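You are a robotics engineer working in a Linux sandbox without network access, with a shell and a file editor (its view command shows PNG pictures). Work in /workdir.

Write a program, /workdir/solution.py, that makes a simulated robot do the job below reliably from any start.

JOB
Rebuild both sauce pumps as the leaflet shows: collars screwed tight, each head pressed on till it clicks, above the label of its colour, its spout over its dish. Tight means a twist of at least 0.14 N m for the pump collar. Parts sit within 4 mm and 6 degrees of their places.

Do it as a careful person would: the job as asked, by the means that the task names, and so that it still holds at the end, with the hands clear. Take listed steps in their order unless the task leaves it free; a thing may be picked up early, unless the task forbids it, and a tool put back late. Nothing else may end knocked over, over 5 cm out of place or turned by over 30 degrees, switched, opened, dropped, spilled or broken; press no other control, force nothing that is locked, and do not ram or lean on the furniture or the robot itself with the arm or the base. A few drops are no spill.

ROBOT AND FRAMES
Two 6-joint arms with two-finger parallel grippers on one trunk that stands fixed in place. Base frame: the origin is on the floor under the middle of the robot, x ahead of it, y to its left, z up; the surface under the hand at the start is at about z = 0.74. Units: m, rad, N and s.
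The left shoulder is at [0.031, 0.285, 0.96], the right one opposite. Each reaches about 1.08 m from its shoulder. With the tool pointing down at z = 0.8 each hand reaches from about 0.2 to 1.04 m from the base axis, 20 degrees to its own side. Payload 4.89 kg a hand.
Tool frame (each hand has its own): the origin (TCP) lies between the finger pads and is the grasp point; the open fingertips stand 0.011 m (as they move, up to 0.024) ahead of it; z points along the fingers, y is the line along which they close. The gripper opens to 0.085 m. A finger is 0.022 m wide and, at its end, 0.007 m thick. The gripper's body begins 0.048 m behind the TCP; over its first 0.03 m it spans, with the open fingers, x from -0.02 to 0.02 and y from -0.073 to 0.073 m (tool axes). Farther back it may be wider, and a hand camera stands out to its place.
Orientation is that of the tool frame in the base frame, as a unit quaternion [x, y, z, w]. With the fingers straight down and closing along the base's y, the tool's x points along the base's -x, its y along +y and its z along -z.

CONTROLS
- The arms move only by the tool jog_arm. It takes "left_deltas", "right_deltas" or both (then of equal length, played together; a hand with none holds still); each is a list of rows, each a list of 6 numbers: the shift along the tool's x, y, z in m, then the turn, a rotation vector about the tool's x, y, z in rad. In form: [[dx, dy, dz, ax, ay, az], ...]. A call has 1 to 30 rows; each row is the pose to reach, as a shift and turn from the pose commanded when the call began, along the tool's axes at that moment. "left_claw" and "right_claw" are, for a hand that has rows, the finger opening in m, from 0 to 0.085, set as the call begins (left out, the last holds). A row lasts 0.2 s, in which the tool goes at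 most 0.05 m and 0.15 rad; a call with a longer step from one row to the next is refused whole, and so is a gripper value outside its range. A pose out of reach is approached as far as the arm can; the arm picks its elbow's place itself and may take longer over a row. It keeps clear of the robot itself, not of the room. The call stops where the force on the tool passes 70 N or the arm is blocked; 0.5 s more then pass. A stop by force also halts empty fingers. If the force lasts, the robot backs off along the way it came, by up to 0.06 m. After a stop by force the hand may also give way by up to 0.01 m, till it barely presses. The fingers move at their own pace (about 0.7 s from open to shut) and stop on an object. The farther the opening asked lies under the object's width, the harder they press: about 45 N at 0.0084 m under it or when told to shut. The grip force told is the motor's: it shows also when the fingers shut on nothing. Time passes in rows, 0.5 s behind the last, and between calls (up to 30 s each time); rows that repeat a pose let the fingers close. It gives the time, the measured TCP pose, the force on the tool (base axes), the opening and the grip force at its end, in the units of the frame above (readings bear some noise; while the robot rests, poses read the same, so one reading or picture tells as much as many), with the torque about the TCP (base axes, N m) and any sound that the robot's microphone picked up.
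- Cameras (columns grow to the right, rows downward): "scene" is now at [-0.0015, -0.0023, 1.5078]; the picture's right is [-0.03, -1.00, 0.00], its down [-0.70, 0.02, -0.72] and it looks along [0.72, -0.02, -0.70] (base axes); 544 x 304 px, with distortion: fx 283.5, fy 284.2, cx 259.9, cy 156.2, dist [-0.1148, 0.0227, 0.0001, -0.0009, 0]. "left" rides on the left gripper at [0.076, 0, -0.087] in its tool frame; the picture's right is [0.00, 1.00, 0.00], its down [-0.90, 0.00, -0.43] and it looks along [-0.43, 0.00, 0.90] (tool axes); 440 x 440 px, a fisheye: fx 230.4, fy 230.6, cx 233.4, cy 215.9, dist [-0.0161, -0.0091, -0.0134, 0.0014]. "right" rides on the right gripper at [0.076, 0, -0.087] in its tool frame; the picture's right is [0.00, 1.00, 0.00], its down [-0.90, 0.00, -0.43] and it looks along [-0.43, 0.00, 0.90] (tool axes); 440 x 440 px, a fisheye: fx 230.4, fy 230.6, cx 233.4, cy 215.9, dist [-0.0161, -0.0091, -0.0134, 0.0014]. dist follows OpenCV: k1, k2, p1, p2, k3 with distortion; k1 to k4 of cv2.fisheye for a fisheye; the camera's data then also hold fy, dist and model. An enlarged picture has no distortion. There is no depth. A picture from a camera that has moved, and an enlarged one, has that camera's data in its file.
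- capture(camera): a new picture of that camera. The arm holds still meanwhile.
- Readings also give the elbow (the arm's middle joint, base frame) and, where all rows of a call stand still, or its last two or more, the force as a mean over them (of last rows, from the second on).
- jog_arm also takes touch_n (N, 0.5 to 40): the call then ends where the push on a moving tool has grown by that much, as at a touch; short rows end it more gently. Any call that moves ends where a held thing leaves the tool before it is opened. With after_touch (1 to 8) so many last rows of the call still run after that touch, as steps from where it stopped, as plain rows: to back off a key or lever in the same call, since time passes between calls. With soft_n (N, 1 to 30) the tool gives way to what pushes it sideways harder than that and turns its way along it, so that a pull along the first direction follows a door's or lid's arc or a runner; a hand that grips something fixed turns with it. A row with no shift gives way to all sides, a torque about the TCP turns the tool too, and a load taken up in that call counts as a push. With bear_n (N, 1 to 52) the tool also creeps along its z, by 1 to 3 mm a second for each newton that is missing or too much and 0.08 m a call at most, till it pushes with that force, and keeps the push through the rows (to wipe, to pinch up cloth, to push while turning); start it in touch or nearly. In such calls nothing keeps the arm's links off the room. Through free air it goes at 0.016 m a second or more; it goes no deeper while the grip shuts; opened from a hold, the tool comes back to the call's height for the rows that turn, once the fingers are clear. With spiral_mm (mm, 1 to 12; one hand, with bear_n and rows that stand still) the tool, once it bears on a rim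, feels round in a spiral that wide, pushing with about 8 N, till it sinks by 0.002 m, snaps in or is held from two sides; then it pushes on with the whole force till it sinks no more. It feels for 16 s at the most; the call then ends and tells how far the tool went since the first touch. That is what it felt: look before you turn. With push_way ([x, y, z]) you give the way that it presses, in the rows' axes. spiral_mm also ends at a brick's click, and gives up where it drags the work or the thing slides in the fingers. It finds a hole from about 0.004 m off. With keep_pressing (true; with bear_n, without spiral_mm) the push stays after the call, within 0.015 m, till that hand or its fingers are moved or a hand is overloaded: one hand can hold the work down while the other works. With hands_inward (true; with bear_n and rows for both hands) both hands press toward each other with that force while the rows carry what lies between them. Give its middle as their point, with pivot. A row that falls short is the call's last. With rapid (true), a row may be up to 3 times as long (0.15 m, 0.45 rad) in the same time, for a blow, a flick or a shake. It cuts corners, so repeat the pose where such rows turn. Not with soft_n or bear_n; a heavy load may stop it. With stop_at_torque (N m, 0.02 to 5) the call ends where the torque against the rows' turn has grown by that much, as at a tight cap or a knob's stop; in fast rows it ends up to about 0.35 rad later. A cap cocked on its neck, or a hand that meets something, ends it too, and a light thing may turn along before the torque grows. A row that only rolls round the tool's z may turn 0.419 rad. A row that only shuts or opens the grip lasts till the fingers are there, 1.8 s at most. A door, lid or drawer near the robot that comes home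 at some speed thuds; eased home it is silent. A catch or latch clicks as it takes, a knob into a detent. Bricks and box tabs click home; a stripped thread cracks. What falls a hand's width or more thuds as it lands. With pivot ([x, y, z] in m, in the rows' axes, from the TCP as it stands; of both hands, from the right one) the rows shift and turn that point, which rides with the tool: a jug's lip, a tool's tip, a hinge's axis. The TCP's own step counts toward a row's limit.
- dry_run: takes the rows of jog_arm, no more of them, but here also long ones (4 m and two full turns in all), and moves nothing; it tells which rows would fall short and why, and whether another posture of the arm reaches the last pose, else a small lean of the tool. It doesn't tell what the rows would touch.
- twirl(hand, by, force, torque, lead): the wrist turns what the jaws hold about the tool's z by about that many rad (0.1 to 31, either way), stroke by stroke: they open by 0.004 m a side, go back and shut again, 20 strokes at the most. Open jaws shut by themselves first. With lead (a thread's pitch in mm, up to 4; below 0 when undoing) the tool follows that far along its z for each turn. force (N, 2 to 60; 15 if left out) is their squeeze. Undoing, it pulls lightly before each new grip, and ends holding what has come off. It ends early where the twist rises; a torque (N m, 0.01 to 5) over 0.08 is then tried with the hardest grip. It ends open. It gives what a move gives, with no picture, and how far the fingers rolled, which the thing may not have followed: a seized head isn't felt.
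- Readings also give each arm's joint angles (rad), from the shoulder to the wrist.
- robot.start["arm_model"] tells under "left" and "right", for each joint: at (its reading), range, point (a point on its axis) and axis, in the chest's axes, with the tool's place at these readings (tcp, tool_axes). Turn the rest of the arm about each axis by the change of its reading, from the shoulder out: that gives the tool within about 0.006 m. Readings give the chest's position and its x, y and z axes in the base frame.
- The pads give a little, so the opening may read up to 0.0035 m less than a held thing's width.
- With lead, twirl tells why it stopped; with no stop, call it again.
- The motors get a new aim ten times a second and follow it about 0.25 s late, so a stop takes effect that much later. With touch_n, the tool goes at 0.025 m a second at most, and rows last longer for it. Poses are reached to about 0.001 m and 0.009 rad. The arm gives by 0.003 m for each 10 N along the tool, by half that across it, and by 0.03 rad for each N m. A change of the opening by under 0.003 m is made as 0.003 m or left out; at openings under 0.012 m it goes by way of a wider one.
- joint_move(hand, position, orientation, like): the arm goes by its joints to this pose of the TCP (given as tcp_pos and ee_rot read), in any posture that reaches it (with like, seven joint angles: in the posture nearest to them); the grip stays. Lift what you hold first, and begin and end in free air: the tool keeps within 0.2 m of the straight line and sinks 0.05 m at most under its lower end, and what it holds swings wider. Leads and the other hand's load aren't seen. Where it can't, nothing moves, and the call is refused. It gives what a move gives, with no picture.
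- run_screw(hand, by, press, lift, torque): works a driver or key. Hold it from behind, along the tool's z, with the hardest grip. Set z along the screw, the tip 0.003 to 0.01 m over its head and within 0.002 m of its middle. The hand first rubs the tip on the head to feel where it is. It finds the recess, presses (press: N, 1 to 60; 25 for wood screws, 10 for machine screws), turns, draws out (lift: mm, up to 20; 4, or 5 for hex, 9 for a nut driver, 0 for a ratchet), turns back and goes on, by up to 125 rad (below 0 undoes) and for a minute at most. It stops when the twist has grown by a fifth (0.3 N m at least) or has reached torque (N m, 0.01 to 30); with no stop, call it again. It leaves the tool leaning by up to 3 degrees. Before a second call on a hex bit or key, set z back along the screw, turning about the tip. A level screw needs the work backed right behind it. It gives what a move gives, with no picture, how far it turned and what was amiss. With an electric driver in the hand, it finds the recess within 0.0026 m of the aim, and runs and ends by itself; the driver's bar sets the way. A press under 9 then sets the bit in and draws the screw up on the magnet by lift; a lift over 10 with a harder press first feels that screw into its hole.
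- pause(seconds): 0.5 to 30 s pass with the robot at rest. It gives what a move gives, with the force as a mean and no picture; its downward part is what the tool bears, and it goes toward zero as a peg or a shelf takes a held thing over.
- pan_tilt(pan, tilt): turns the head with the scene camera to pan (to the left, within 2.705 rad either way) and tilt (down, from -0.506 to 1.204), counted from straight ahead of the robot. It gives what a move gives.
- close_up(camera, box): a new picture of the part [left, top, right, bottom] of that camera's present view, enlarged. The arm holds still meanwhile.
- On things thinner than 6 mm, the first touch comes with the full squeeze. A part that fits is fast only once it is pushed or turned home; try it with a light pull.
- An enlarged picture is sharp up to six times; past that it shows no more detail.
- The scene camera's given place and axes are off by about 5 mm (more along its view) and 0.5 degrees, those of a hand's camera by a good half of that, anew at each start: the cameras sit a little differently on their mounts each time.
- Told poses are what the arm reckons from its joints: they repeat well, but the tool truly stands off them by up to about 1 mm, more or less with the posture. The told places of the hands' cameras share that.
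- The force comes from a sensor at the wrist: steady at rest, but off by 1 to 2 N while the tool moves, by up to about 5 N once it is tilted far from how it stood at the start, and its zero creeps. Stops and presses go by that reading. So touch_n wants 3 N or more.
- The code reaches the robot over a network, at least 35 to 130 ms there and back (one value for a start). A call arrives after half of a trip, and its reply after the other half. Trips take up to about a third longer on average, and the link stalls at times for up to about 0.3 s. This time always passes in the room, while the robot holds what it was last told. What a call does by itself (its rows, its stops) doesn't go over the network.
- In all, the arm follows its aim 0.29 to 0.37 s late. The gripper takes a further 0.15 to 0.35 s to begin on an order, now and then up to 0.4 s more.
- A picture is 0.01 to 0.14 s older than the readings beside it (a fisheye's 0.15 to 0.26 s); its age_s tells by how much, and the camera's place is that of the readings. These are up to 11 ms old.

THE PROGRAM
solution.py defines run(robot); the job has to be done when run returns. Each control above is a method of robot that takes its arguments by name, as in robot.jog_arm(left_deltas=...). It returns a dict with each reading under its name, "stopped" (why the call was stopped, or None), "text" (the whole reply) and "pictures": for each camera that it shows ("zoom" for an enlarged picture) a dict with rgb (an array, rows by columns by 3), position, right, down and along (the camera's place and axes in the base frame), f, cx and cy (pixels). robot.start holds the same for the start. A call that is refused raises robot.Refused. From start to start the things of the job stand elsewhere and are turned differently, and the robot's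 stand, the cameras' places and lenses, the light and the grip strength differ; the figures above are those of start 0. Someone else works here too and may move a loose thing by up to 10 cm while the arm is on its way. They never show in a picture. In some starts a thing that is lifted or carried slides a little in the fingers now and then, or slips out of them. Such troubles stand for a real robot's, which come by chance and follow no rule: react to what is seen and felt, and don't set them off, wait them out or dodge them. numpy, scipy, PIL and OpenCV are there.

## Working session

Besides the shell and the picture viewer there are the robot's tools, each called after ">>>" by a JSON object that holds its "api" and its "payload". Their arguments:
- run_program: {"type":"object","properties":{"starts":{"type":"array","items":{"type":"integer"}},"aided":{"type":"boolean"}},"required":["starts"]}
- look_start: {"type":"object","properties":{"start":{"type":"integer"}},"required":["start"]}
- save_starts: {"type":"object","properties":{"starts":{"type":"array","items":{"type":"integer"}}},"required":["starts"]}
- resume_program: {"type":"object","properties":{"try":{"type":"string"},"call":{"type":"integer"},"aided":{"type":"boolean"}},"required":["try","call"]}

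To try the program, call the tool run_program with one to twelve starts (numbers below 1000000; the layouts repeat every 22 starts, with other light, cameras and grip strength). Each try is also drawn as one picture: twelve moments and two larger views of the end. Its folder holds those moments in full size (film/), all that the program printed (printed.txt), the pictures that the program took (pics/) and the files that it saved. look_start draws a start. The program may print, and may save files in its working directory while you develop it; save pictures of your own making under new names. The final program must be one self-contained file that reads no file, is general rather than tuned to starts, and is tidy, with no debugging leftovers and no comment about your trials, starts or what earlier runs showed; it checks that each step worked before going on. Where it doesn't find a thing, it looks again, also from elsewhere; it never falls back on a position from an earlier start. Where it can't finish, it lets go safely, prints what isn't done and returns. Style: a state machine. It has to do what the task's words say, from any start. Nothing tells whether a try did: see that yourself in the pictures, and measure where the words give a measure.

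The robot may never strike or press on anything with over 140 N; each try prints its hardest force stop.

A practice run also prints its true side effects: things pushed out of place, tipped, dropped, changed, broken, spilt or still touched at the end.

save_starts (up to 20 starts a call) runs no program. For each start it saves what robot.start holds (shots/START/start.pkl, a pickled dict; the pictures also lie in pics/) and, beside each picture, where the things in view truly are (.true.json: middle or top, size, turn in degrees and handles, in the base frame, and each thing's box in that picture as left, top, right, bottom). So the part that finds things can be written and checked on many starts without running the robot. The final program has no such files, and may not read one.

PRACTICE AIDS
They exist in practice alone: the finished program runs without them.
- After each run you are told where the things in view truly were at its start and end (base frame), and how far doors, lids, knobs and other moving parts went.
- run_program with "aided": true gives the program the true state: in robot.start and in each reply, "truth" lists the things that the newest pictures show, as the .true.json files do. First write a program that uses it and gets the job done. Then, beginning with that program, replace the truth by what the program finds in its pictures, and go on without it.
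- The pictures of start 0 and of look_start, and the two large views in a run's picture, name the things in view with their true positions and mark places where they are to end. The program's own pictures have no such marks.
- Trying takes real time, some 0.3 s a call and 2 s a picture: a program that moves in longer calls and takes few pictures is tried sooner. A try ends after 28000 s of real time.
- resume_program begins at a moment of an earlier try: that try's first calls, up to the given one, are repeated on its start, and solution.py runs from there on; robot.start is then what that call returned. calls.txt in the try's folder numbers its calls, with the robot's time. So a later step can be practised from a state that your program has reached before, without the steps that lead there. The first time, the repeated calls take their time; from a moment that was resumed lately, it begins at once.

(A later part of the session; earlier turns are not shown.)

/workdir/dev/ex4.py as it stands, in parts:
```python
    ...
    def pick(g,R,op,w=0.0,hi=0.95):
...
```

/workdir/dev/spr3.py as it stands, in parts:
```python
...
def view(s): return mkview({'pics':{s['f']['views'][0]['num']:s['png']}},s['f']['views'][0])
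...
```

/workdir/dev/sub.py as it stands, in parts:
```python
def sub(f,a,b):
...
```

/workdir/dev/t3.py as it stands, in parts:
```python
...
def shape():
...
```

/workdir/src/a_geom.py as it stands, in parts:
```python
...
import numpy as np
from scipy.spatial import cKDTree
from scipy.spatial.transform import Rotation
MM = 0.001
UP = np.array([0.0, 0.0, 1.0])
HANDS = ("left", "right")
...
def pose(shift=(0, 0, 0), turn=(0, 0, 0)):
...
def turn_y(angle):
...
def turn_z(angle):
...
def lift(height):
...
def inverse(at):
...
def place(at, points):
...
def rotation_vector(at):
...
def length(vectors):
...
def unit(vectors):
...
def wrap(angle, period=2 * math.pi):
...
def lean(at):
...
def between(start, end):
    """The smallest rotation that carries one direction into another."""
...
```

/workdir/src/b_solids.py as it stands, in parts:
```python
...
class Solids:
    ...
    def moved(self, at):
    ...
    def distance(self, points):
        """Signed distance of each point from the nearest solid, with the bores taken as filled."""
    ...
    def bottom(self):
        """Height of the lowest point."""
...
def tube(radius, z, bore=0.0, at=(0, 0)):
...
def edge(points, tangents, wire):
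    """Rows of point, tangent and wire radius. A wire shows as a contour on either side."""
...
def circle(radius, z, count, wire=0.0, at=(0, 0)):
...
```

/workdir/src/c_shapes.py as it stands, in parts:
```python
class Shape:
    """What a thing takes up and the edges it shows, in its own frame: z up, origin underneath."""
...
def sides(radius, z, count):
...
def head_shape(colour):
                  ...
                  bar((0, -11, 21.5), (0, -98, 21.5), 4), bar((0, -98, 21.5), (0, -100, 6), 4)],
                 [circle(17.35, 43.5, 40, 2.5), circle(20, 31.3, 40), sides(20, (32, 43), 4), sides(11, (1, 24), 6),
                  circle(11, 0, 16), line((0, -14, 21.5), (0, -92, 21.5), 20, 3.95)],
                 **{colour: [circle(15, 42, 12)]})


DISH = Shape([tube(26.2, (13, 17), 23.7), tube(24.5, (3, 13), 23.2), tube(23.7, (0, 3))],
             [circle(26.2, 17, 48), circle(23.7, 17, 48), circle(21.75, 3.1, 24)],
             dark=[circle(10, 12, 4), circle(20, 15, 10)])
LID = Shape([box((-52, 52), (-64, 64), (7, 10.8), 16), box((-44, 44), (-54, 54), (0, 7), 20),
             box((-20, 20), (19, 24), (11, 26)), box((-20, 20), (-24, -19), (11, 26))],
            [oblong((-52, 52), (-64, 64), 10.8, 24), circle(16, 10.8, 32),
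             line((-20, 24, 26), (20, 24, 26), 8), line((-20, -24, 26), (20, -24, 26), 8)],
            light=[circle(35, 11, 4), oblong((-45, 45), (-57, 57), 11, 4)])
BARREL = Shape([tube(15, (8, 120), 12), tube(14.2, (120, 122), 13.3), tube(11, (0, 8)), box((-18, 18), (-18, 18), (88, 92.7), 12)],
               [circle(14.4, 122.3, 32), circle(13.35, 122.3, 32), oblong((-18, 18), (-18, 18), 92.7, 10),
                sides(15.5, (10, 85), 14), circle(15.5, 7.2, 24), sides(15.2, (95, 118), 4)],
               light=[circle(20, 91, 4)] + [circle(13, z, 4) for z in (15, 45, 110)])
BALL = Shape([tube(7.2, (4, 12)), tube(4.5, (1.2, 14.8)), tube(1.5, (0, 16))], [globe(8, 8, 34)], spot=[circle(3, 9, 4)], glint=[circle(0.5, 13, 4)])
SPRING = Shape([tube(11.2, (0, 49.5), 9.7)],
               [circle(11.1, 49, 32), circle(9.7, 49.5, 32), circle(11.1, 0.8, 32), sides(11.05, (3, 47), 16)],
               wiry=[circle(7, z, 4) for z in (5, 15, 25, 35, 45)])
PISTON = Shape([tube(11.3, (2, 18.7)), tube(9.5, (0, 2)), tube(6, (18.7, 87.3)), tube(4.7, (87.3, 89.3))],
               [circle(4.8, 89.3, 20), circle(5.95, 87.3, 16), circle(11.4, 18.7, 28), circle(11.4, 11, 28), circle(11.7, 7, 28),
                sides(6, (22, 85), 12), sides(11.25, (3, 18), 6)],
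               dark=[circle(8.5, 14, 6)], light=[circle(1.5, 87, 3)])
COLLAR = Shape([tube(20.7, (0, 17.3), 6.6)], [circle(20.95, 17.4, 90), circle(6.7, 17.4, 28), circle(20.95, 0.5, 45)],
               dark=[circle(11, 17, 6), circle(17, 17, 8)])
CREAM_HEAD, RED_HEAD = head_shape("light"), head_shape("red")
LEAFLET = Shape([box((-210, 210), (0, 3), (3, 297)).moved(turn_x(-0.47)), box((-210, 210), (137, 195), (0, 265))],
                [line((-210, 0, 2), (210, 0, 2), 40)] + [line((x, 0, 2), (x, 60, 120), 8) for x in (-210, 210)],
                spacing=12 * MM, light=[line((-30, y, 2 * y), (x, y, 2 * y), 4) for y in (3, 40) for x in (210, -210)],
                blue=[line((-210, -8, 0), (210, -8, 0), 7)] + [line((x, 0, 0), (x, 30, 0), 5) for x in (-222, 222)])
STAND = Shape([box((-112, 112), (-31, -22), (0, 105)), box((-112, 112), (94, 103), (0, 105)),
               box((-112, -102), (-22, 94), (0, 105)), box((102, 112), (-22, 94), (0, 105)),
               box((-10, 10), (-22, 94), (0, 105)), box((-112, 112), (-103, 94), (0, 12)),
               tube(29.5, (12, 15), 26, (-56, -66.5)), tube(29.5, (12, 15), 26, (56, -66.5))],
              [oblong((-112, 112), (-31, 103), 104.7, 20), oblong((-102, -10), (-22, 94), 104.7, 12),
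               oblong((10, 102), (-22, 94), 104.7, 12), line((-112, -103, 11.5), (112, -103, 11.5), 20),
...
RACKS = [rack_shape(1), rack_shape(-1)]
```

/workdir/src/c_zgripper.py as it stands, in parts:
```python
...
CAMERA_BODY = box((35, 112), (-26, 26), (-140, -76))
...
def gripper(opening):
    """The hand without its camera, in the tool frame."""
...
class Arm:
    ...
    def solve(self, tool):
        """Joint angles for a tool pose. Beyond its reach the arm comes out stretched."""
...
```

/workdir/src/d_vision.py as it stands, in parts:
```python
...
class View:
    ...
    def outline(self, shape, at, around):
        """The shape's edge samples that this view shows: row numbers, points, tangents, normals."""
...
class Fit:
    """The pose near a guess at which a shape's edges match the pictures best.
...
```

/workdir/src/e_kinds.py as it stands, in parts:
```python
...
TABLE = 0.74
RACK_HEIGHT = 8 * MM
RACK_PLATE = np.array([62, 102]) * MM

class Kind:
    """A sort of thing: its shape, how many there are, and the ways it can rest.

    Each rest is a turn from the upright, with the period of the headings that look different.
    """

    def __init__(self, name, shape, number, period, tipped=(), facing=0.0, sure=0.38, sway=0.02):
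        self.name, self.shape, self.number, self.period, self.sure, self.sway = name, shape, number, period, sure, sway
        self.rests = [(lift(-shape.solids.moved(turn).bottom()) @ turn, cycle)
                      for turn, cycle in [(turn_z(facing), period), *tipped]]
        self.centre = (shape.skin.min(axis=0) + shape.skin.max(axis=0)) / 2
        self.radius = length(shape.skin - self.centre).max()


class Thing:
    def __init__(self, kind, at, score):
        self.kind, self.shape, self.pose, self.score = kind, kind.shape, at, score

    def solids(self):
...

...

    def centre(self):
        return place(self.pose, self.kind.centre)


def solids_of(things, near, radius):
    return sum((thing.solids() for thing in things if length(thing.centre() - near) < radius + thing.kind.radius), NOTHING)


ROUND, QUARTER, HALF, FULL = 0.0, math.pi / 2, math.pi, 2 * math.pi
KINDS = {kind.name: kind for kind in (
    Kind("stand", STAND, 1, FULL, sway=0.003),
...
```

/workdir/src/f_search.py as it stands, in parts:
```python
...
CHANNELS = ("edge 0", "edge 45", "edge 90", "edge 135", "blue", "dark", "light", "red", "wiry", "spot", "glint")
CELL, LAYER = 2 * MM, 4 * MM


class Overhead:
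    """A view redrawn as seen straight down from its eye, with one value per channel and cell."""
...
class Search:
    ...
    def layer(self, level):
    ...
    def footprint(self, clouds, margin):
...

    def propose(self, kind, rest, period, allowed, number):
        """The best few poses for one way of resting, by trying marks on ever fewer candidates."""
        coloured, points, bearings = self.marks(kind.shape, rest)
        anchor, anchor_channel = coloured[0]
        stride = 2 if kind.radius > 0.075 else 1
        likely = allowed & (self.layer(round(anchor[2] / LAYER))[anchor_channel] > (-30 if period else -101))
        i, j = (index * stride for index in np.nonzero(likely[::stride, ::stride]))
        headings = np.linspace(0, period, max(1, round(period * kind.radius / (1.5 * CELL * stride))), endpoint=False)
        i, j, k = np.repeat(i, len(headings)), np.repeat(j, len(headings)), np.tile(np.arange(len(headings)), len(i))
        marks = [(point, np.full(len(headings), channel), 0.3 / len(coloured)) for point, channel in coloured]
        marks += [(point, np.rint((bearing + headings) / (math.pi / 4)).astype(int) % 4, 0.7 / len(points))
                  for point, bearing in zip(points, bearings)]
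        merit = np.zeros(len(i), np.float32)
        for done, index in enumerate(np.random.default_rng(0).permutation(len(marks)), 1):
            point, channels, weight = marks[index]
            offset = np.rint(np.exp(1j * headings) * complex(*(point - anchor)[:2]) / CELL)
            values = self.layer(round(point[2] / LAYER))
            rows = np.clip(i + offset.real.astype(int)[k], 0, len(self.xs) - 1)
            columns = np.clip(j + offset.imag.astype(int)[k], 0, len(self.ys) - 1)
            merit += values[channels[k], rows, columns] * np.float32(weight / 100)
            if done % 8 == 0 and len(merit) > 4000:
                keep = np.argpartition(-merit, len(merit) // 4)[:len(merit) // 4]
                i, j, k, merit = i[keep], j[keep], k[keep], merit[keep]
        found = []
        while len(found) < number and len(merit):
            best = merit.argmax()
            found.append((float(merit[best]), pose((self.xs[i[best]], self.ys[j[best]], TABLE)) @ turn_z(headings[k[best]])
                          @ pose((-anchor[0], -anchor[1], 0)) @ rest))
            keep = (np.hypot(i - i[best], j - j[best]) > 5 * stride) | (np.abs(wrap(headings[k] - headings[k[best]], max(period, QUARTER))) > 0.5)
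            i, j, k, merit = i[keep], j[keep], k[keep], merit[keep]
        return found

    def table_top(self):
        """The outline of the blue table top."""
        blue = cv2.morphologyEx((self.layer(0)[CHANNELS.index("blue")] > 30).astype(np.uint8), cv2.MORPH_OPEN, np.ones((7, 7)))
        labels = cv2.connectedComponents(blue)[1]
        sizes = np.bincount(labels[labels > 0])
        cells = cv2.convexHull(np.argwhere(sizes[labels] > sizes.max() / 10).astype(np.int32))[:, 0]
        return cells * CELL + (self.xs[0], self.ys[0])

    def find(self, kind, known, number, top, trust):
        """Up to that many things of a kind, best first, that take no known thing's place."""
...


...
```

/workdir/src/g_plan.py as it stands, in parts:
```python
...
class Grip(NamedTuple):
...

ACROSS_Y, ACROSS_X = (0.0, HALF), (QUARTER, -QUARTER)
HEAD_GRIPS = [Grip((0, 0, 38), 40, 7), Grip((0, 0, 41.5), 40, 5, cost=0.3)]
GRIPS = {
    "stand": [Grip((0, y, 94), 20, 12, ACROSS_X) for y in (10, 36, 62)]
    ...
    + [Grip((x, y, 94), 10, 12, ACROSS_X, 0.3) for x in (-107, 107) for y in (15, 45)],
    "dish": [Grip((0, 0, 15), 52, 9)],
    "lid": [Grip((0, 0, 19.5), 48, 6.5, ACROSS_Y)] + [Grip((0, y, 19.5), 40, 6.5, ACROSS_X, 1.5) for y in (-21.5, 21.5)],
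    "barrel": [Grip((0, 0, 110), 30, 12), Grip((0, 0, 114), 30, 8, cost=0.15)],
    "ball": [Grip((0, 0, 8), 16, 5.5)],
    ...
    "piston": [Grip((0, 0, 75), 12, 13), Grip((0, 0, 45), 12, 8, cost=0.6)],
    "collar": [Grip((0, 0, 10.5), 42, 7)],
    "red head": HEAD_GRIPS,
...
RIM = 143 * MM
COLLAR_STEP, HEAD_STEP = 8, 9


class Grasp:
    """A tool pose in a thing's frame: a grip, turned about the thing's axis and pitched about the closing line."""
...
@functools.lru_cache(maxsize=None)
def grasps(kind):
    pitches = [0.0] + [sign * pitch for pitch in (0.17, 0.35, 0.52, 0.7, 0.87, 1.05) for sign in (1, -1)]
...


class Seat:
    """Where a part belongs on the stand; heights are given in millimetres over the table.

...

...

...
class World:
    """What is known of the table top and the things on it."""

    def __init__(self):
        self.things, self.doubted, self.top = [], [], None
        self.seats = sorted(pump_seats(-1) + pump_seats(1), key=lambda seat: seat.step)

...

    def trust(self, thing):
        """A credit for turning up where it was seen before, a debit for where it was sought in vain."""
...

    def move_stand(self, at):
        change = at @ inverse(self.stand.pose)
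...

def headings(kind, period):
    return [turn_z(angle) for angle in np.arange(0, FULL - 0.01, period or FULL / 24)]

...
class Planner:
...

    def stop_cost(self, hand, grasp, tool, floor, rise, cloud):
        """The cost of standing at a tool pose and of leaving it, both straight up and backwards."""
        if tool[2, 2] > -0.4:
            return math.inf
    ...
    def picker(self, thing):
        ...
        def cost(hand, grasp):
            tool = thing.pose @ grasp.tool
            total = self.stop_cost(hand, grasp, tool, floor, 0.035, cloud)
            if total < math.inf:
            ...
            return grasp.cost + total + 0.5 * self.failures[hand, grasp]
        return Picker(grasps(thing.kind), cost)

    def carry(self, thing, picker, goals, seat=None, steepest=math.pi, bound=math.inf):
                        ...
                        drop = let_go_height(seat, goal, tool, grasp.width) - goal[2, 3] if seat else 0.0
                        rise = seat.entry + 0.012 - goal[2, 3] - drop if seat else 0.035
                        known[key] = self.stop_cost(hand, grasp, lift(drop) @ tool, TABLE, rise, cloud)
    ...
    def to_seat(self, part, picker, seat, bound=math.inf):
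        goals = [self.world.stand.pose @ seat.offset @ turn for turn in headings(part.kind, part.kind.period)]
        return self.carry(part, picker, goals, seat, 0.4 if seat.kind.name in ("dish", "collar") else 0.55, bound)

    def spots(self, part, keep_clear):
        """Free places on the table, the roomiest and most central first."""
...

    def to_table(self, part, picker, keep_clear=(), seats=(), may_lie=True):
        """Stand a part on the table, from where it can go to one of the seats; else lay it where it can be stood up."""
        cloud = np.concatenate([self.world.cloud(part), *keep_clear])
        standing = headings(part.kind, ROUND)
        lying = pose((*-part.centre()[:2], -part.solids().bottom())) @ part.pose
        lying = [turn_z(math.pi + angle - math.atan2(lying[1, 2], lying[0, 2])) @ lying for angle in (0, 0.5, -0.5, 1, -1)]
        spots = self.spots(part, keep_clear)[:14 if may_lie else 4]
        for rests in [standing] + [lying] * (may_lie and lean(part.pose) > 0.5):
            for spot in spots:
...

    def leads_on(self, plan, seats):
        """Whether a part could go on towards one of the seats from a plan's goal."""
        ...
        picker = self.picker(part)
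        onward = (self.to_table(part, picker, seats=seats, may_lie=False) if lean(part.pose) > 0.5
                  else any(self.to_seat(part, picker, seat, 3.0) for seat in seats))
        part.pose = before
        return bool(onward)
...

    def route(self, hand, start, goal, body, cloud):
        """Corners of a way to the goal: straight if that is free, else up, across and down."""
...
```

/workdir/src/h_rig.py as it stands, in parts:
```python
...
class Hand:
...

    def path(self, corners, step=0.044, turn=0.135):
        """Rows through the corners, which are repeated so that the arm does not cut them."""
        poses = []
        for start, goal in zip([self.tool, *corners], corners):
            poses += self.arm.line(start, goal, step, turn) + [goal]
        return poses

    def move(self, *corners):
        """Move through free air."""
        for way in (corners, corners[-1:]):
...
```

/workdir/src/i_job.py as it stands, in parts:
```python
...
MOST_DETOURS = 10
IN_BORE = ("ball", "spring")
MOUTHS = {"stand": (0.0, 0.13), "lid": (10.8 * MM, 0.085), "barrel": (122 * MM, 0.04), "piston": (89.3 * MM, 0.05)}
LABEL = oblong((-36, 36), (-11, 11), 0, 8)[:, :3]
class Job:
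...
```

```bash
cd /workdir && python3 - <<'P'
import sys; sys.path.insert(0,'dev')
from sub import *
# ---- shapes
sub('src/c_shapes.py','''[circle(17.35, 43.5, 40, 2.5), circle(20, 31.3, 40), sides(20, (32, 43), 4), sides(11, (1, 24), 6),
                  circle(11, 0, 16), line((0, -14, 21.5), (0, -92, 21.5), 20, 3.95)],
                 **{colour: [circle(15, 42, 12)]})
''','''[circle(17.35, 43.5, 40, 2.5), circle(20, 31.3, 40), sides(20, (32, 43), 4), sides(11, (1, 24), 6),
                  circle(11, 0, 16), circle(7.3, 0, 16), line((0, -14, 21.5), (0, -92, 21.5), 20, 3.95)],
                 **{colour: [circle(15, 40, 12)]})


def coil_shape(phase):
    """The spring's wire, for close views. Its closed end turns are sampled more densely."""
    turns = np.concatenate([np.arange(0, 1, 1 / 30), np.arange(1, 8, 1 / 10), np.arange(8, 9, 1 / 30)])
    angles, z = turns * 2 * math.pi + phase, np.interp(turns, (0, 1, 8, 9), (1, 3, 47, 49))
    x, y = 10.15 * np.cos(angles), 10.15 * np.sin(angles)
    return Shape([tube(9, (3, 47))], [edge(np.column_stack([x, y, z]), np.column_stack([-y, x, np.gradient(z, angles)]), 0.97)])
''')
sub('src/c_shapes.py','''[circle(26.2, 17, 48), circle(23.7, 17, 48), circle(21.75, 3.1, 24)],''','''[circle(26.2, 17, 48), circle(23.7, 17, 48), circle(21.75, 3.1, 24), circle(23.3, 0.3, 36)],''')
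sub('src/c_shapes.py','''[circle(20.95, 17.4, 90), circle(6.7, 17.4, 28), circle(20.95, 0.5, 45)],''','''[circle(20.95, 17.4, 90), circle(6.7, 17.4, 28), circle(20.95, 0.5, 45), circle(15.5, 0, 36)],''')
sub('src/c_shapes.py','PISTON = Shape(','COILS = [coil_shape(step * math.pi / 5) for step in range(10)]\nPISTON = Shape(')
# ---- kinds
between('src/e_kinds.py','RACK_HEIGHT = ','class Thing:','''

class Kind:
    """A sort of thing: its shape, how many there are, and the ways it can rest.

    Each rest is a turn from the upright, with the period of the headings that look different.
    The deck is a level face that parts can lie on: its middle and half its size, in millimetres.
    """

    def __init__(self, name, shape, number, period, tipped=(), facing=0.0, sway=0.02, deck=None):
        self.name, self.shape, self.number, self.period, self.sway, self.deck = name, shape, number, period, sway, deck
        self.rests = [(lift(-shape.solids.moved(turn).bottom()) @ turn, cycle)
                      for turn, cycle in [(turn_z(facing), period), *tipped]]
        self.centre = (shape.skin.min(axis=0) + shape.skin.max(axis=0)) / 2
        self.radius = length(shape.skin - self.centre).max()


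''')
sub('src/e_kinds.py','''        return place(self.pose, self.kind.centre)
''','''        return place(self.pose, self.kind.centre)

    def deck(self):
        """The corners of the thing's deck."""
        middle, half = self.kind.deck
        return place(self.pose, (middle + np.array([(1, 1, 0), (-1, 1, 0), (-1, -1, 0), (1, -1, 0)]) * (*half, 0)) * MM)
''')
between('src/e_kinds.py','KINDS = {',None,'''HEAD_RESTS = [(turn_y(1.3), FULL), (turn_y(-1.3), FULL), (turn_y(HALF), FULL)]
KINDS = {kind.name: kind for kind in (
    Kind("stand", STAND, 1, FULL, sway=0.003, deck=((0, -67, 12), (112, 36))),
    Kind("leaflet", LEAFLET, 1, QUARTER, facing=-0.75 * math.pi, sway=0.003),
    Kind("left rack", RACKS[0], 1, FULL, sway=0.003, deck=((0, 0, 8), (62, 102))),
    Kind("right rack", RACKS[1], 1, FULL, sway=0.003, deck=((0, 0, 8), (62, 102))),
    Kind("lid", LID, 2, HALF, deck=((0, 0, 10.8), (52, 64))),
    Kind("red head", RED_HEAD, 1, FULL, HEAD_RESTS, sway=0.08),
    Kind("barrel", BARREL, 2, QUARTER, [(turn_y(1.54), FULL), (turn_y(HALF), QUARTER)]),
    Kind("cream head", CREAM_HEAD, 1, FULL, HEAD_RESTS, sway=0.08),
    Kind("dish", DISH, 2, ROUND, [(turn_y(HALF), ROUND)]),
    Kind("collar", COLLAR, 2, ROUND, [(turn_y(HALF), ROUND), (turn_y(QUARTER), FULL)]),
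    Kind("piston", PISTON, 2, ROUND, [(turn_y(1.64), FULL)]),
    Kind("spring", SPRING, 2, ROUND, [(turn_y(QUARTER), HALF)]),
    Kind("ball", BALL, 2, ROUND, sway=0.0),
)}


def is_upright(at):
    return lean(at) < 0.6


def is_upside_down(at):
    return lean(at) > 2.3
''')
# ---- search
between('src/f_search.py','    def propose(','    def table_top(','''    def propose(self, kind, rest, period, allowed, number):
        """The best few poses for one way of resting, with their merits."""
        coloured, points, bearings = self.marks(kind.shape, rest)
        anchor, anchor_channel = coloured[0]
        stride = 2 if kind.radius > 0.075 else 1
        likely = allowed & (self.layer(round(anchor[2] / LAYER))[anchor_channel] > (-30 if period else -101))
        cells = np.argwhere(likely[::stride, ::stride]) * stride
        angles = np.linspace(0, period, max(1, round(period * kind.radius / (1.5 * CELL * stride))), endpoint=False)
        marks = [(point, np.full(len(angles), channel), 0.3 / len(coloured)) for point, channel in coloured]
        marks += [(point, np.rint((bearing + angles) / (math.pi / 4)).astype(int) % 4, 0.7 / len(points))
                  for point, bearing in zip(points, bearings)]
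        shares = 1 + len(cells) * len(angles) // 500000
        i, j, k, merit = map(np.concatenate, zip(*(self.sift(cells[share::shares], angles, anchor, marks, 4000 // shares)
                                                   for share in range(shares))))
        found = []
        while len(found) < number and len(merit):
            best = merit.argmax()
            at = pose((self.xs[i[best]], self.ys[j[best]], 0)) @ turn_z(angles[k[best]]) @ pose((*-anchor[:2], TABLE))
            found.append(Thing(kind, at @ rest, float(merit[best])))
            keep = ((np.hypot(i - i[best], j - j[best]) > 5 * stride)
                    | (np.abs(wrap(angles[k] - angles[k[best]], max(period, QUARTER))) > 0.5))
            i, j, k, merit = i[keep], j[keep], k[keep], merit[keep]
        return found

    def sift(self, cells, angles, anchor, marks, enough):
        """Try the marks one by one on all cells and angles, and drop the worse candidates on the way."""
        i, j = np.repeat(cells.T, len(angles), axis=1)
        k, merit = np.tile(np.arange(len(angles)), len(cells)), np.zeros(len(i), np.float32)
        for done, index in enumerate(np.random.default_rng(0).permutation(len(marks)), 1):
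            point, channels, weight = marks[index]
            offset = np.rint(np.exp(1j * angles) * complex(*(point - anchor)[:2]) / CELL)
            rows = np.clip(i + offset.real.astype(int)[k], 0, len(self.xs) - 1)
            columns = np.clip(j + offset.imag.astype(int)[k], 0, len(self.ys) - 1)
            merit += self.layer(round(point[2] / LAYER))[channels[k], rows, columns] * np.float32(weight / 100)
            if done % 8 == 0 and len(merit) > enough:
                keep = np.argpartition(-merit, len(merit) // 4)[:len(merit) // 4]
                i, j, k, merit = i[keep], j[keep], k[keep], merit[keep]
        return i, j, k, merit

''')
between('src/f_search.py','    def find(',None,'''    def levels(self, kind, known, top, fallen):
        """The heights at which to look for a kind, each with its cells and the decks that it stands for."""
        large = [thing.skin() for thing in known if thing.kind.radius > 0.075 and "rack" not in thing.kind.name]
        reach = self.footprint([top], 0.025) & (self.xs < (2.0 if kind.radius > 0.1 else FARTHEST))[:, None]
        free = reach & ~self.footprint(large, -0.008)
        racks = [thing.deck() for thing in known if "rack" in thing.kind.name]
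        levels = [(0.0, free, []), (8 * MM, free & self.footprint(racks, 0.04), racks)]
        for deck in (thing.deck() for thing in known if fallen and thing.kind.name in ("stand", "lid")):
            levels.append((deck[:, 2].mean() - TABLE, self.footprint([deck], 0.03), [deck]))
        return levels

    def find(self, kind, known, number, world):
        """Up to that many things of a kind, best first, that take no known thing's place."""
        fallen = kind in world.fallen
        levels = self.levels(kind, known, world.top, fallen)
        proposals = [Thing(kind, at, None) for at in world.hints(kind)] if fallen else []
        candidates, found = [], []
        for rest, period in (rest for rest in kind.rests if fallen or not is_upside_down(rest[0])):
            for height, allowed, decks in levels:
                proposals += [thing for thing in self.propose(kind, lift(height) @ rest, period, allowed, 20)
                              if inset(world.top, thing.centre()) > -5 * MM and fits_in(thing, known)
                              and (share_on(thing, decks) > 0.05 if decks else share_on(thing, levels[1][2]) < 0.7)
                              ][:2 + number if height < 0.01 else 1]
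            while proposals:
                thing = proposals.pop()
                views = [view for view in self.views if view.covers(thing.skin()[::7]).mean() > 0.3]
                fit = locate(thing, views, known, 3 * MM, loose=fallen)
                score = fit.score if thing.score is None else (fit.score + thing.score) / 2
                candidates.append(Thing(kind, fit.pose, score + world.trust(thing)))
            found = []
            for thing in sorted(candidates, key=lambda thing: -thing.score):
                if len(found) < number and fits_in(thing, known + found):
                    found.append(thing)
            if len(found) == number and found[-1].score > SURE and not fallen:
                break
        return found


def inset(outline, point):
    """How far a point lies inside an outline, seen from above."""
    return cv2.pointPolygonTest(outline[:, :2].astype(np.float32), (float(point[0]), float(point[1])), True)


def share_on(thing, decks):
    """How much of a thing's foot is over one of the decks."""
    skin = thing.skin()
    foot = skin[skin[:, 2] < skin[:, 2].min() + 2 * MM]
    foot = foot[::1 + len(foot) // 40]
    return max((np.mean([inset(deck, point) > -2 * MM for point in foot]) for deck in decks), default=0.0)


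def fits_in(thing, others):
    """Whether a thing would stand there without running through the others."""
    near = solids_of(others, thing.centre(), thing.kind.radius)
    return (near.distance(place(thing.pose, thing.shape.core)) < 0).mean() < 0.08


def fit_kind(kind, guess, views, *setting):
    """The best fit from a guess. A barrel's flange and a spring's wire are tried in several turns."""
    twists = (0.0, 0.2, -0.2) if kind.name == "barrel" and abs(guess[2, 2]) > 0.8 else (0.0,)
    close = views and all(length(view.eye - guess[:3, 3]) < 0.3 for view in views)
    shapes = COILS if kind.name == "spring" and close else [kind.shape]
    fits = [Fit(shape, guess @ turn_z(twist), views, *setting) for shape in shapes for twist in twists]
    return max(fits, key=lambda fit: fit.score)


def locate(thing, views, others, play, rise=1.5 * MM, loose=False):
    """Fit a thing that rests on something, from near its known pose; a loose one may also lean on something."""
    kind, centre = thing.kind, thing.centre()
    spin = 0.0 if kind.period == ROUND and abs(thing.pose[2, 2]) > 0.8 else min(0.15, 1.5 * play / kind.radius)
    pivot = pose((centre[0], centre[1], thing.solids().bottom()))
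    around = solids_of([other for other in others if other is not thing], centre, kind.radius + 0.1)
    fit = fit_kind(kind, thing.pose, views, (play, play, rise, kind.sway, kind.sway, spin), pivot, around, 2 * play)
    if loose and kind.sway:
        leaning = fit_kind(kind, thing.pose, views, (play, play, 4 * MM, 0.2, 0.2, spin), pose(centre), around, 3 * play)
        return leaning if leaning.score > fit.score + 0.06 else fit
    return fit
''')
sub('src/f_search.py','CELL, LAYER = 2 * MM, 4 * MM\n','CELL, LAYER = 2 * MM, 4 * MM\nFARTHEST = 1.2\nSURE = 0.46\n')

# ---- plan
sub('src/g_plan.py','HEAD_GRIPS = [Grip((0, 0, 38), 40, 7), Grip((0, 0, 41.5), 40, 5, cost=0.3)]','HEAD_GRIPS = [Grip((0, 0, 38), 40, 7), Grip((0, 0, 41.5), 40, 5, cost=0.3), Grip((0, 0, 8), 22, 6, cost=1.0)]')
sub('src/g_plan.py','"dish": [Grip((0, 0, 15), 52, 9)],','"dish": [Grip((0, 0, 15), 52, 9), Grip((0, 0, 5), 48, 4, cost=1.0)],')
sub('src/g_plan.py','"collar": [Grip((0, 0, 10.5), 42, 7)],','"collar": [Grip((0, 0, 10.5), 42, 7), Grip((0, 0, 5), 42, 4, cost=1.0)],')
sub('src/g_plan.py','Grip((0, 0, 114), 30, 8, cost=0.15)],','Grip((0, 0, 114), 30, 8, cost=0.15), Grip((0, 0, 60), 31, 10, cost=1.0)],')
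between('src/g_plan.py','def grasps(kind):','class Seat:','''def grasps(kind, upright):
    """The grasps for a thing that stands, or for one that does not; cheapest first."""
    pitches = (0.17, 0.35, 0.52, 0.7, 0.87, 1.05) if upright else (0.35, 0.52, 0.7, 0.87, 1.05, 1.3, 1.57, 1.9, 2.2, 2.4, 2.6)
    grips = [grip for grip in GRIPS[kind.name] if grip.cost != FALLEN_ONLY or not upright]
    found = [Grasp(kind, grip, spin, sign * pitch, bite, slide) for grip in grips for spin in grip.spins
             for pitch in pitches for sign in (1, -1)
             for bite, slide in ((grip.bite, 0), (grip.bite, 5), (grip.bite, -5), (4, 6), (4, -6))]
    found += [Grasp(kind, grip, spin, 0.0, grip.bite, 0) for grip in grips for spin in grip.spins]
    return sorted(found, key=lambda grasp: grasp.cost)


''')
sub('src/g_plan.py','cost=1.0)','cost=FALLEN_ONLY)')
sub('src/g_plan.py','ACROSS_Y, ACROSS_X = (0.0, HALF), (QUARTER, -QUARTER)\n','ACROSS_Y, ACROSS_X = (0.0, HALF), (QUARTER, -QUARTER)\nFALLEN_ONLY = 1.0\n')
sub('src/g_plan.py','Picker(grasps(thing.kind), cost)','Picker(grasps(thing.kind, is_upright(thing.pose)), cost)')
sub('src/g_plan.py','''    """What is known of the table top and the things on it."""

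    def __init__(self):
        self.things, self.doubted, self.top = [], [], None
''','''    """What is known of the table top and the things on it. Fallen kinds may be found any way up."""

    def __init__(self):
        self.things, self.doubted, self.fallen, self.top = [], [], set(), None
''')
between('src/g_plan.py','    def trust(','    def move_stand(','''    def hints(self, kind):
        """Poses that are worth a look for a kind: where it was last, and the free seats that it may have dropped into."""
        step = min(seat.step for seat in self.seats if not seat.done)
        return ([thing.pose for thing in self.loose() if thing.kind is kind]
                + [self.stand.pose @ seat.offset for seat in self.seats
                   if seat.kind is kind and seat.step == step and not seat.part and kind.name not in IN_BORE])

    def trust(self, thing):
        """A credit for turning up as it was seen before, a debit for where it was sought in vain."""
        seen, doubted = (sum(other.kind is thing.kind and length(other.centre() - thing.centre()) < 0.008
                             and abs(lean(other.pose) - lean(thing.pose)) < 0.5 for other in others)
                         for others in (self.things, self.doubted))
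        return -0.08 * doubted if doubted else 0.04 * seen

''')
sub('src/g_plan.py','COLLAR_STEP, HEAD_STEP = 8, 9\n','COLLAR_STEP, HEAD_STEP = 8, 9\nIN_BORE = ("ball", "spring")\nLIFT = 0.035\n')
sub('src/i_job.py','IN_BORE = ("ball", "spring")\n','')
sub('src/g_plan.py','''    def stop_cost(self, hand, grasp, tool, floor, rise, cloud):
        """The cost of standing at a tool pose and of leaving it, both straight up and backwards."""
        if tool[2, 2] > -0.4:''','''    def stop_cost(self, hand, grasp, tool, floor, rise, cloud, flattest=0.4):
        """The cost of standing at a tool pose and of leaving it, both straight up and backwards."""
        if tool[2, 2] > -flattest:''')
sub('src/g_plan.py','self.stop_cost(hand, grasp, tool, floor, 0.035, cloud)','self.stop_cost(hand, grasp, tool, floor, LIFT, cloud)')
sub('src/g_plan.py','if seat else 0.035','if seat else LIFT')
sub('src/g_plan.py','''        cloud = np.concatenate([self.world.cloud(part), *keep_clear])
        standing = headings(part.kind, ROUND)
''','''        cloud = np.concatenate([self.world.cloud(part), *keep_clear])
        if is_upside_down(part.pose):
            return self.turn_over(part, picker, cloud, self.spots(part, keep_clear, 0.13)[:8])
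        standing = headings(part.kind, ROUND)
''')
sub('src/g_plan.py','[lying] * (may_lie and lean(part.pose) > 0.5)','[lying] * (may_lie and not is_upright(part.pose))')
sub('src/g_plan.py','''        onward = (self.to_table(part, picker, seats=seats, may_lie=False) if lean(part.pose) > 0.5
                  else any(self.to_seat(part, picker, seat, 3.0) for seat in seats))
''','''        onward = (any(self.to_seat(part, picker, seat, 3.0) for seat in seats)
                  or not is_upright(part.pose) and self.to_table(part, picker, seats=seats, may_lie=False))
''')
sub('src/g_plan.py','''    def leads_on(self, plan, seats):''','''    def turn_over(self, part, picker, cloud, spots):
        """Bring a part that is upside down so far round that it tips on to its foot or its side when let go."""
        picks = sorted(((picker.cost(hand, grasp), hand, grasp) for grasp in picker.grasps for hand in HANDS),
                       key=lambda pick: pick[0])
        tilt, best = 0.95 if part.kind.period == ROUND else 1.4, None
        for spot in spots:
            for (cost, hand, grasp), turn in itertools.product(picks[:150], headings(part.kind, ROUND)[::2]):
                goal = pose((*spot, 0)) @ turn @ turn_y(-math.copysign(tilt, grasp.pitch)) @ inverse(grasp.pivot)
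                foot = part.shape.solids.moved(goal).bottom()
                fall = max(0.0, foot + 8 * MM - (gripper(grasp.opening) + CAMERA_BODY).moved(goal @ grasp.tool).bottom())
                goal, cost = lift(TABLE + fall - foot) @ goal, cost + 50 * fall
                if cost < (best.cost if best else math.inf) and part.shape.solids.moved(goal).gap(cloud, 0.02) >= 0.02:
                    cost += self.stop_cost(hand, grasp, goal @ grasp.tool, TABLE, LIFT, cloud, flattest=0.05)
                    if cost < (best.cost if best else math.inf):
                        best = Plan(cost, part, hand, grasp, goal)
            if best:
                return best
        return None

    def leads_on(self, plan, seats):''')
between('src/g_plan.py','    def spots(','    def to_table(','''    def spots(self, part, keep_clear, border=0.08):
        """Free places on the table, the roomiest and most central first, and clear of its edge if possible."""
        grid = np.array([(x, y) for x in np.arange(0.56, 0.95, 0.015) for y in np.arange(-0.62, 0.62, 0.015)])
        room = cKDTree(np.concatenate([self.world.cloud(part), *keep_clear])[:, :2]).query(grid)[0]
        inside = np.array([inset(self.world.top, point) for point in grid])
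        cost = (np.maximum(0.075 - room, 0) * 25 + np.maximum(border - inside, 0) * 15 + np.abs(grid[:, 1]) * 1.5
                + np.maximum(grid[:, 0] - 0.72, 0) * 4)
        chosen = []
        for index in np.argsort(cost):
            if room[index] > 0.036 and inside[index] > 0.035 and all(length(grid[index] - spot) > 0.06 for spot in chosen):
                chosen.append(grid[index])
        return chosen

''')
sub('src/g_plan.py','spots = self.spots(part, keep_clear)[:14 if may_lie else 4]','spots = self.spots(part, keep_clear, 0.08 if is_upright(part.pose) else 0.12)[:14 if may_lie else 4]')
s=open('src/g_plan.py').read().rstrip('\n')+'''

    def lift_off(self, hand, tool, body, cloud):
        """Where to lift a load to: out of what it sits in, and inward if it is near the table's edge."""
        point, top = tool[:3, 3], self.world.top
        inward = unit(np.array([inset(top, point + step) - inset(top, point - step) for step in 0.05 * np.eye(3)]))
        slanted = pose(LIFT * UP + inward * np.clip(0.1 - inset(top, point), 0, 0.045)) @ tool
        if self.is_clear(hand, self.arms[hand].line(tool, slanted, 0.012), body, cloud, 4 * MM):
            return slanted
        lifted = [lift(height) @ tool for height in np.arange(LIFT, 0.15, 0.02)]
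        return next((at for at in lifted if self.is_clear(hand, [at], body, cloud, 2 * MM)), lifted[0])

    def low_route(self, hand, start, goal, body, cloud):
        """A way for a load that keeps it low and away from the table's edge, so that a slip does little harm."""
        straight = [start] + self.arms[hand].line(start, goal, 0.02)
        aside = np.cross(UP, unit((goal - start)[:3, 3] * (1, 1, 0)))
        best, least = None, math.inf
        for detour in (0.0, 0.05, -0.05, 0.1, -0.1, 0.16, -0.16):
            way = [pose(aside * detour * math.sin(angle)) @ tool
                   for tool, angle in zip(straight, np.linspace(0, math.pi, len(straight)))]
            way = [lift(TABLE + LIFT - body.moved(tool).bottom()) @ tool for tool in way]
            rises = [next((rise for rise in np.arange(0, 0.3, 0.015)
                           if self.is_clear(hand, [lift(rise) @ tool], body, cloud, 0.014)), 1.0) for tool in way]
            rises = grey_closing(maximum_filter1d(rises, 3), 5)
            way = [lift(rise) @ tool for rise, tool in zip(rises, way)]
            points = np.array([tool[:3, 3] for tool in way])
            exposure = 1 + 4 * np.clip(1 - np.array([inset(self.world.top, point) for point in points]) / 0.15, 0, 2)
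            risk = ((LIFT + rises) * exposure)[1:] @ (length(np.diff(points, axis=0)) + 0.005)
            if risk < least and self.is_passable(hand, start, way, goal, body, cloud, 8 * MM):
                best, least = way + [goal], risk
        return best
'''
open('src/g_plan.py','w').write(s)
between('src/g_plan.py','    def route(','    def lift_off(','''    def slack(self, hand, tool, body, cloud):
        """The margin that can be asked for on the way to or from a tight place."""
        return min(4 * MM, self.gap(hand, tool, body, cloud, 5 * MM) - MM, body.moved(tool).bottom() - TABLE - MM)

    def is_passable(self, hand, start, corners, goal, body, cloud, margin):
        """Whether the way through the corners keeps the margin, and its first and last leg what they can of it."""
        line = self.arms[hand].line
        across = corners[:1] + [tool for leg in zip(corners, corners[1:]) for tool in line(*leg, 0.03)]
        return (self.is_clear(hand, across, body, cloud, margin)
                and self.is_clear(hand, line(start, corners[0], 0.015), body, cloud, self.slack(hand, start, body, cloud))
                and self.is_clear(hand, line(corners[-1], goal, 0.015)[:-1], body, cloud, self.slack(hand, goal, body, cloud)))

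    def route(self, hand, start, goal, body, cloud):
        """Corners of a way to the goal: straight if that is free, else up, across and down."""
        arm = self.arms[hand]
        slack = min(self.slack(hand, end, body, cloud) for end in (start, goal))
        margin = min(0.018, slack + 0.08 * max(0.0, distance(start, goal) - 0.03))
        if self.is_clear(hand, arm.line(start, goal, 0.02), body, cloud, margin):
            return [goal]
        vias = itertools.product(np.arange(0, 0.3, 0.03), (0, 0.04, 0.09, 0.16))
        for rise, pull in sorted(vias, key=lambda via: via[0] + 2 * via[1]):
            corners = []
            for end in (start, goal):
                inward = unit((arm.base - end[:3, 3]) * (1, 1, 0))
                corner = at_height(end, max(start[2, 3], goal[2, 3]) + rise)
                corners.append(pose(inward * pull) @ corner if arm.solve(corner)[2] < 0.8 else corner)
            if self.is_passable(hand, start, corners, goal, body, cloud, 0.018):
                return corners + [goal]
        return None

''')
sub('src/g_plan.py','''def headings(kind, period):
    return [turn_z(angle) for angle in np.arange(0, FULL - 0.01, period or FULL / 24)]''','''def distance(start, goal):
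    """How far apart two poses are, with a turn counted by the arc at a finger's length."""
    return length(goal[:3, 3] - start[:3, 3]) + 0.1 * length(rotation_vector(inverse(start) @ goal))


def headings(period):
    return [turn_z(angle) for angle in np.arange(0, FULL - 0.01, period or FULL / 24)]''')
sub('src/g_plan.py','headings(part.kind, ','headings(')
sub('src/a_geom.py','from scipy.spatial import cKDTree','from scipy.ndimage import grey_closing, maximum_filter1d\nfrom scipy.spatial import cKDTree')
# ---- rig
between('src/h_rig.py','    def path(','    def move(','''    def path(self, corners, step=0.044, turn=0.135):
        """Rows through the corners. Sharp ones and the last are repeated, so that the arm does not cut them."""
        stops, poses = [self.tool, *corners], []
        legs = unit(np.diff([stop[:3, 3] for stop in stops + stops[-1:]], axis=0))
        for start, goal, leg, next_leg in zip(stops, corners, legs, legs[1:]):
            poses += self.arm.line(start, goal, step, turn) + [goal] * bool(leg @ next_leg < 0.85)
        return poses

''')
P
grep -n "sure\|RACK_\|lean(" src/*.py | cut -c1-170; cat dev/det.py 2>/dev/null | head -40; cat dev/detall.sh
```

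```text
src/a_geom.py:93:def lean(at):
src/d_vision.py:48:        parts = [self._measure(view, *view.outline(shape, at, around), reach) for view in views]
src/d_vision.py:55:    def _measure(view, rows, points, tangents, normals, reach):
src/e_kinds.py:66:    return lean(at) < 0.6
src/e_kinds.py:70:    return lean(at) > 2.3
src/g_plan.py:130:                             and abs(lean(other.pose) - lean(thing.pose)) < 0.5 for other in others)
src/g_plan.py:456:            exposure = 1 + 4 * np.clip(1 - np.array([inset(self.world.top, point) for point in points]) / 0.15, 0, 2)
src/g_plan.py:457:            risk = ((LIFT + rises) * exposure)[1:] @ (length(np.diff(points, axis=0)) + 0.005)
src/i_job.py:163:    def measure_grasp(self, view):
src/i_job.py:178:    def measure_guide(self):
src/i_job.py:289:        """Stop short of the thing and measure its place from there."""
src/i_job.py:355:            if self.measure_guide():
src/i_job.py:360:        """Hold the part over its goal and measure how it sits in the fingers."""
src/i_job.py:366:        self.measure_grasp(view)
src/i_job.py:370:            self.measure_guide()
src/i_job.py:454:        if length(offset[:2]) > 4 * MM or offset[2] > 3.5 * MM or lean(part.pose) > 0.09:
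from lib import *
NAME={'drip dish':'dish','pump lid':'lid','pump barrel':'barrel','valve ball':'ball','pump spring':'spring','pump piston':'piston','pump collar':'collar','red pump head':'red head','cream pump head':'cream head','twin pump stand':'stand'}
def sviews(i,V):
    out=[]
    for z in V:
        if z['name']=='survey': v=cview(i,z); v.blockers=gripper(0.085).moved(z['tool']); out.append(v)
    return out
if __name__=='__main__':
  rng=[int(a) for a in sys.argv[1:]] or range(20)
  for i in rng:
    V=views(i); T=[t for t in truth_of(i,V) if t['name'] in NAME]; t0=time.time()
    S=Search(sviews(i,V),(0.5,-0.78),(1.3,0.78)); known=[]; rows=[]; top=S.table_top()
    for n,k in KINDS.items():
        t1=time.time(); F=S.find(k,known,k.number+1,top,lambda t:0); known+=F[:k.number]; s=''
        for q,f in enumerate(F):
            c=[t for t in T if NAME[t['name']]==n]; d=min([length(np.array(t['centre'])-f.centre()) for t in c] or [np.nan])*1000
            rows.append((i,n,q<k.number,d,f.score,0,0,*f.centre(),lean(f.pose),len(c)==k.number))
            s+=' %s%.2f(%.2f %.2f) d%.1f'%('' if q<k.number else '|| ',f.score,0,0,d)
        if len(rng)<3: print(n,s,'%.1fs'%(time.time()-t1))
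    print(i,'time %.1f'%(time.time()-t0),len(S.layers),end='; ',flush=True)
    pickle.dump((rows,[(t.kind.name,t.pose,t.score) for t in known]),open(f'/workdir/dev/det_{i}.pkl','wb'))
(OMP_NUM_THREADS=1 python det.py 0 1 2 3 4 5 6 7 8 9 & OMP_NUM_THREADS=1 python det.py 10 11 12 13 14 15 16 17 18 19; wait) | tail -c 300; echo; python detsum.py
```

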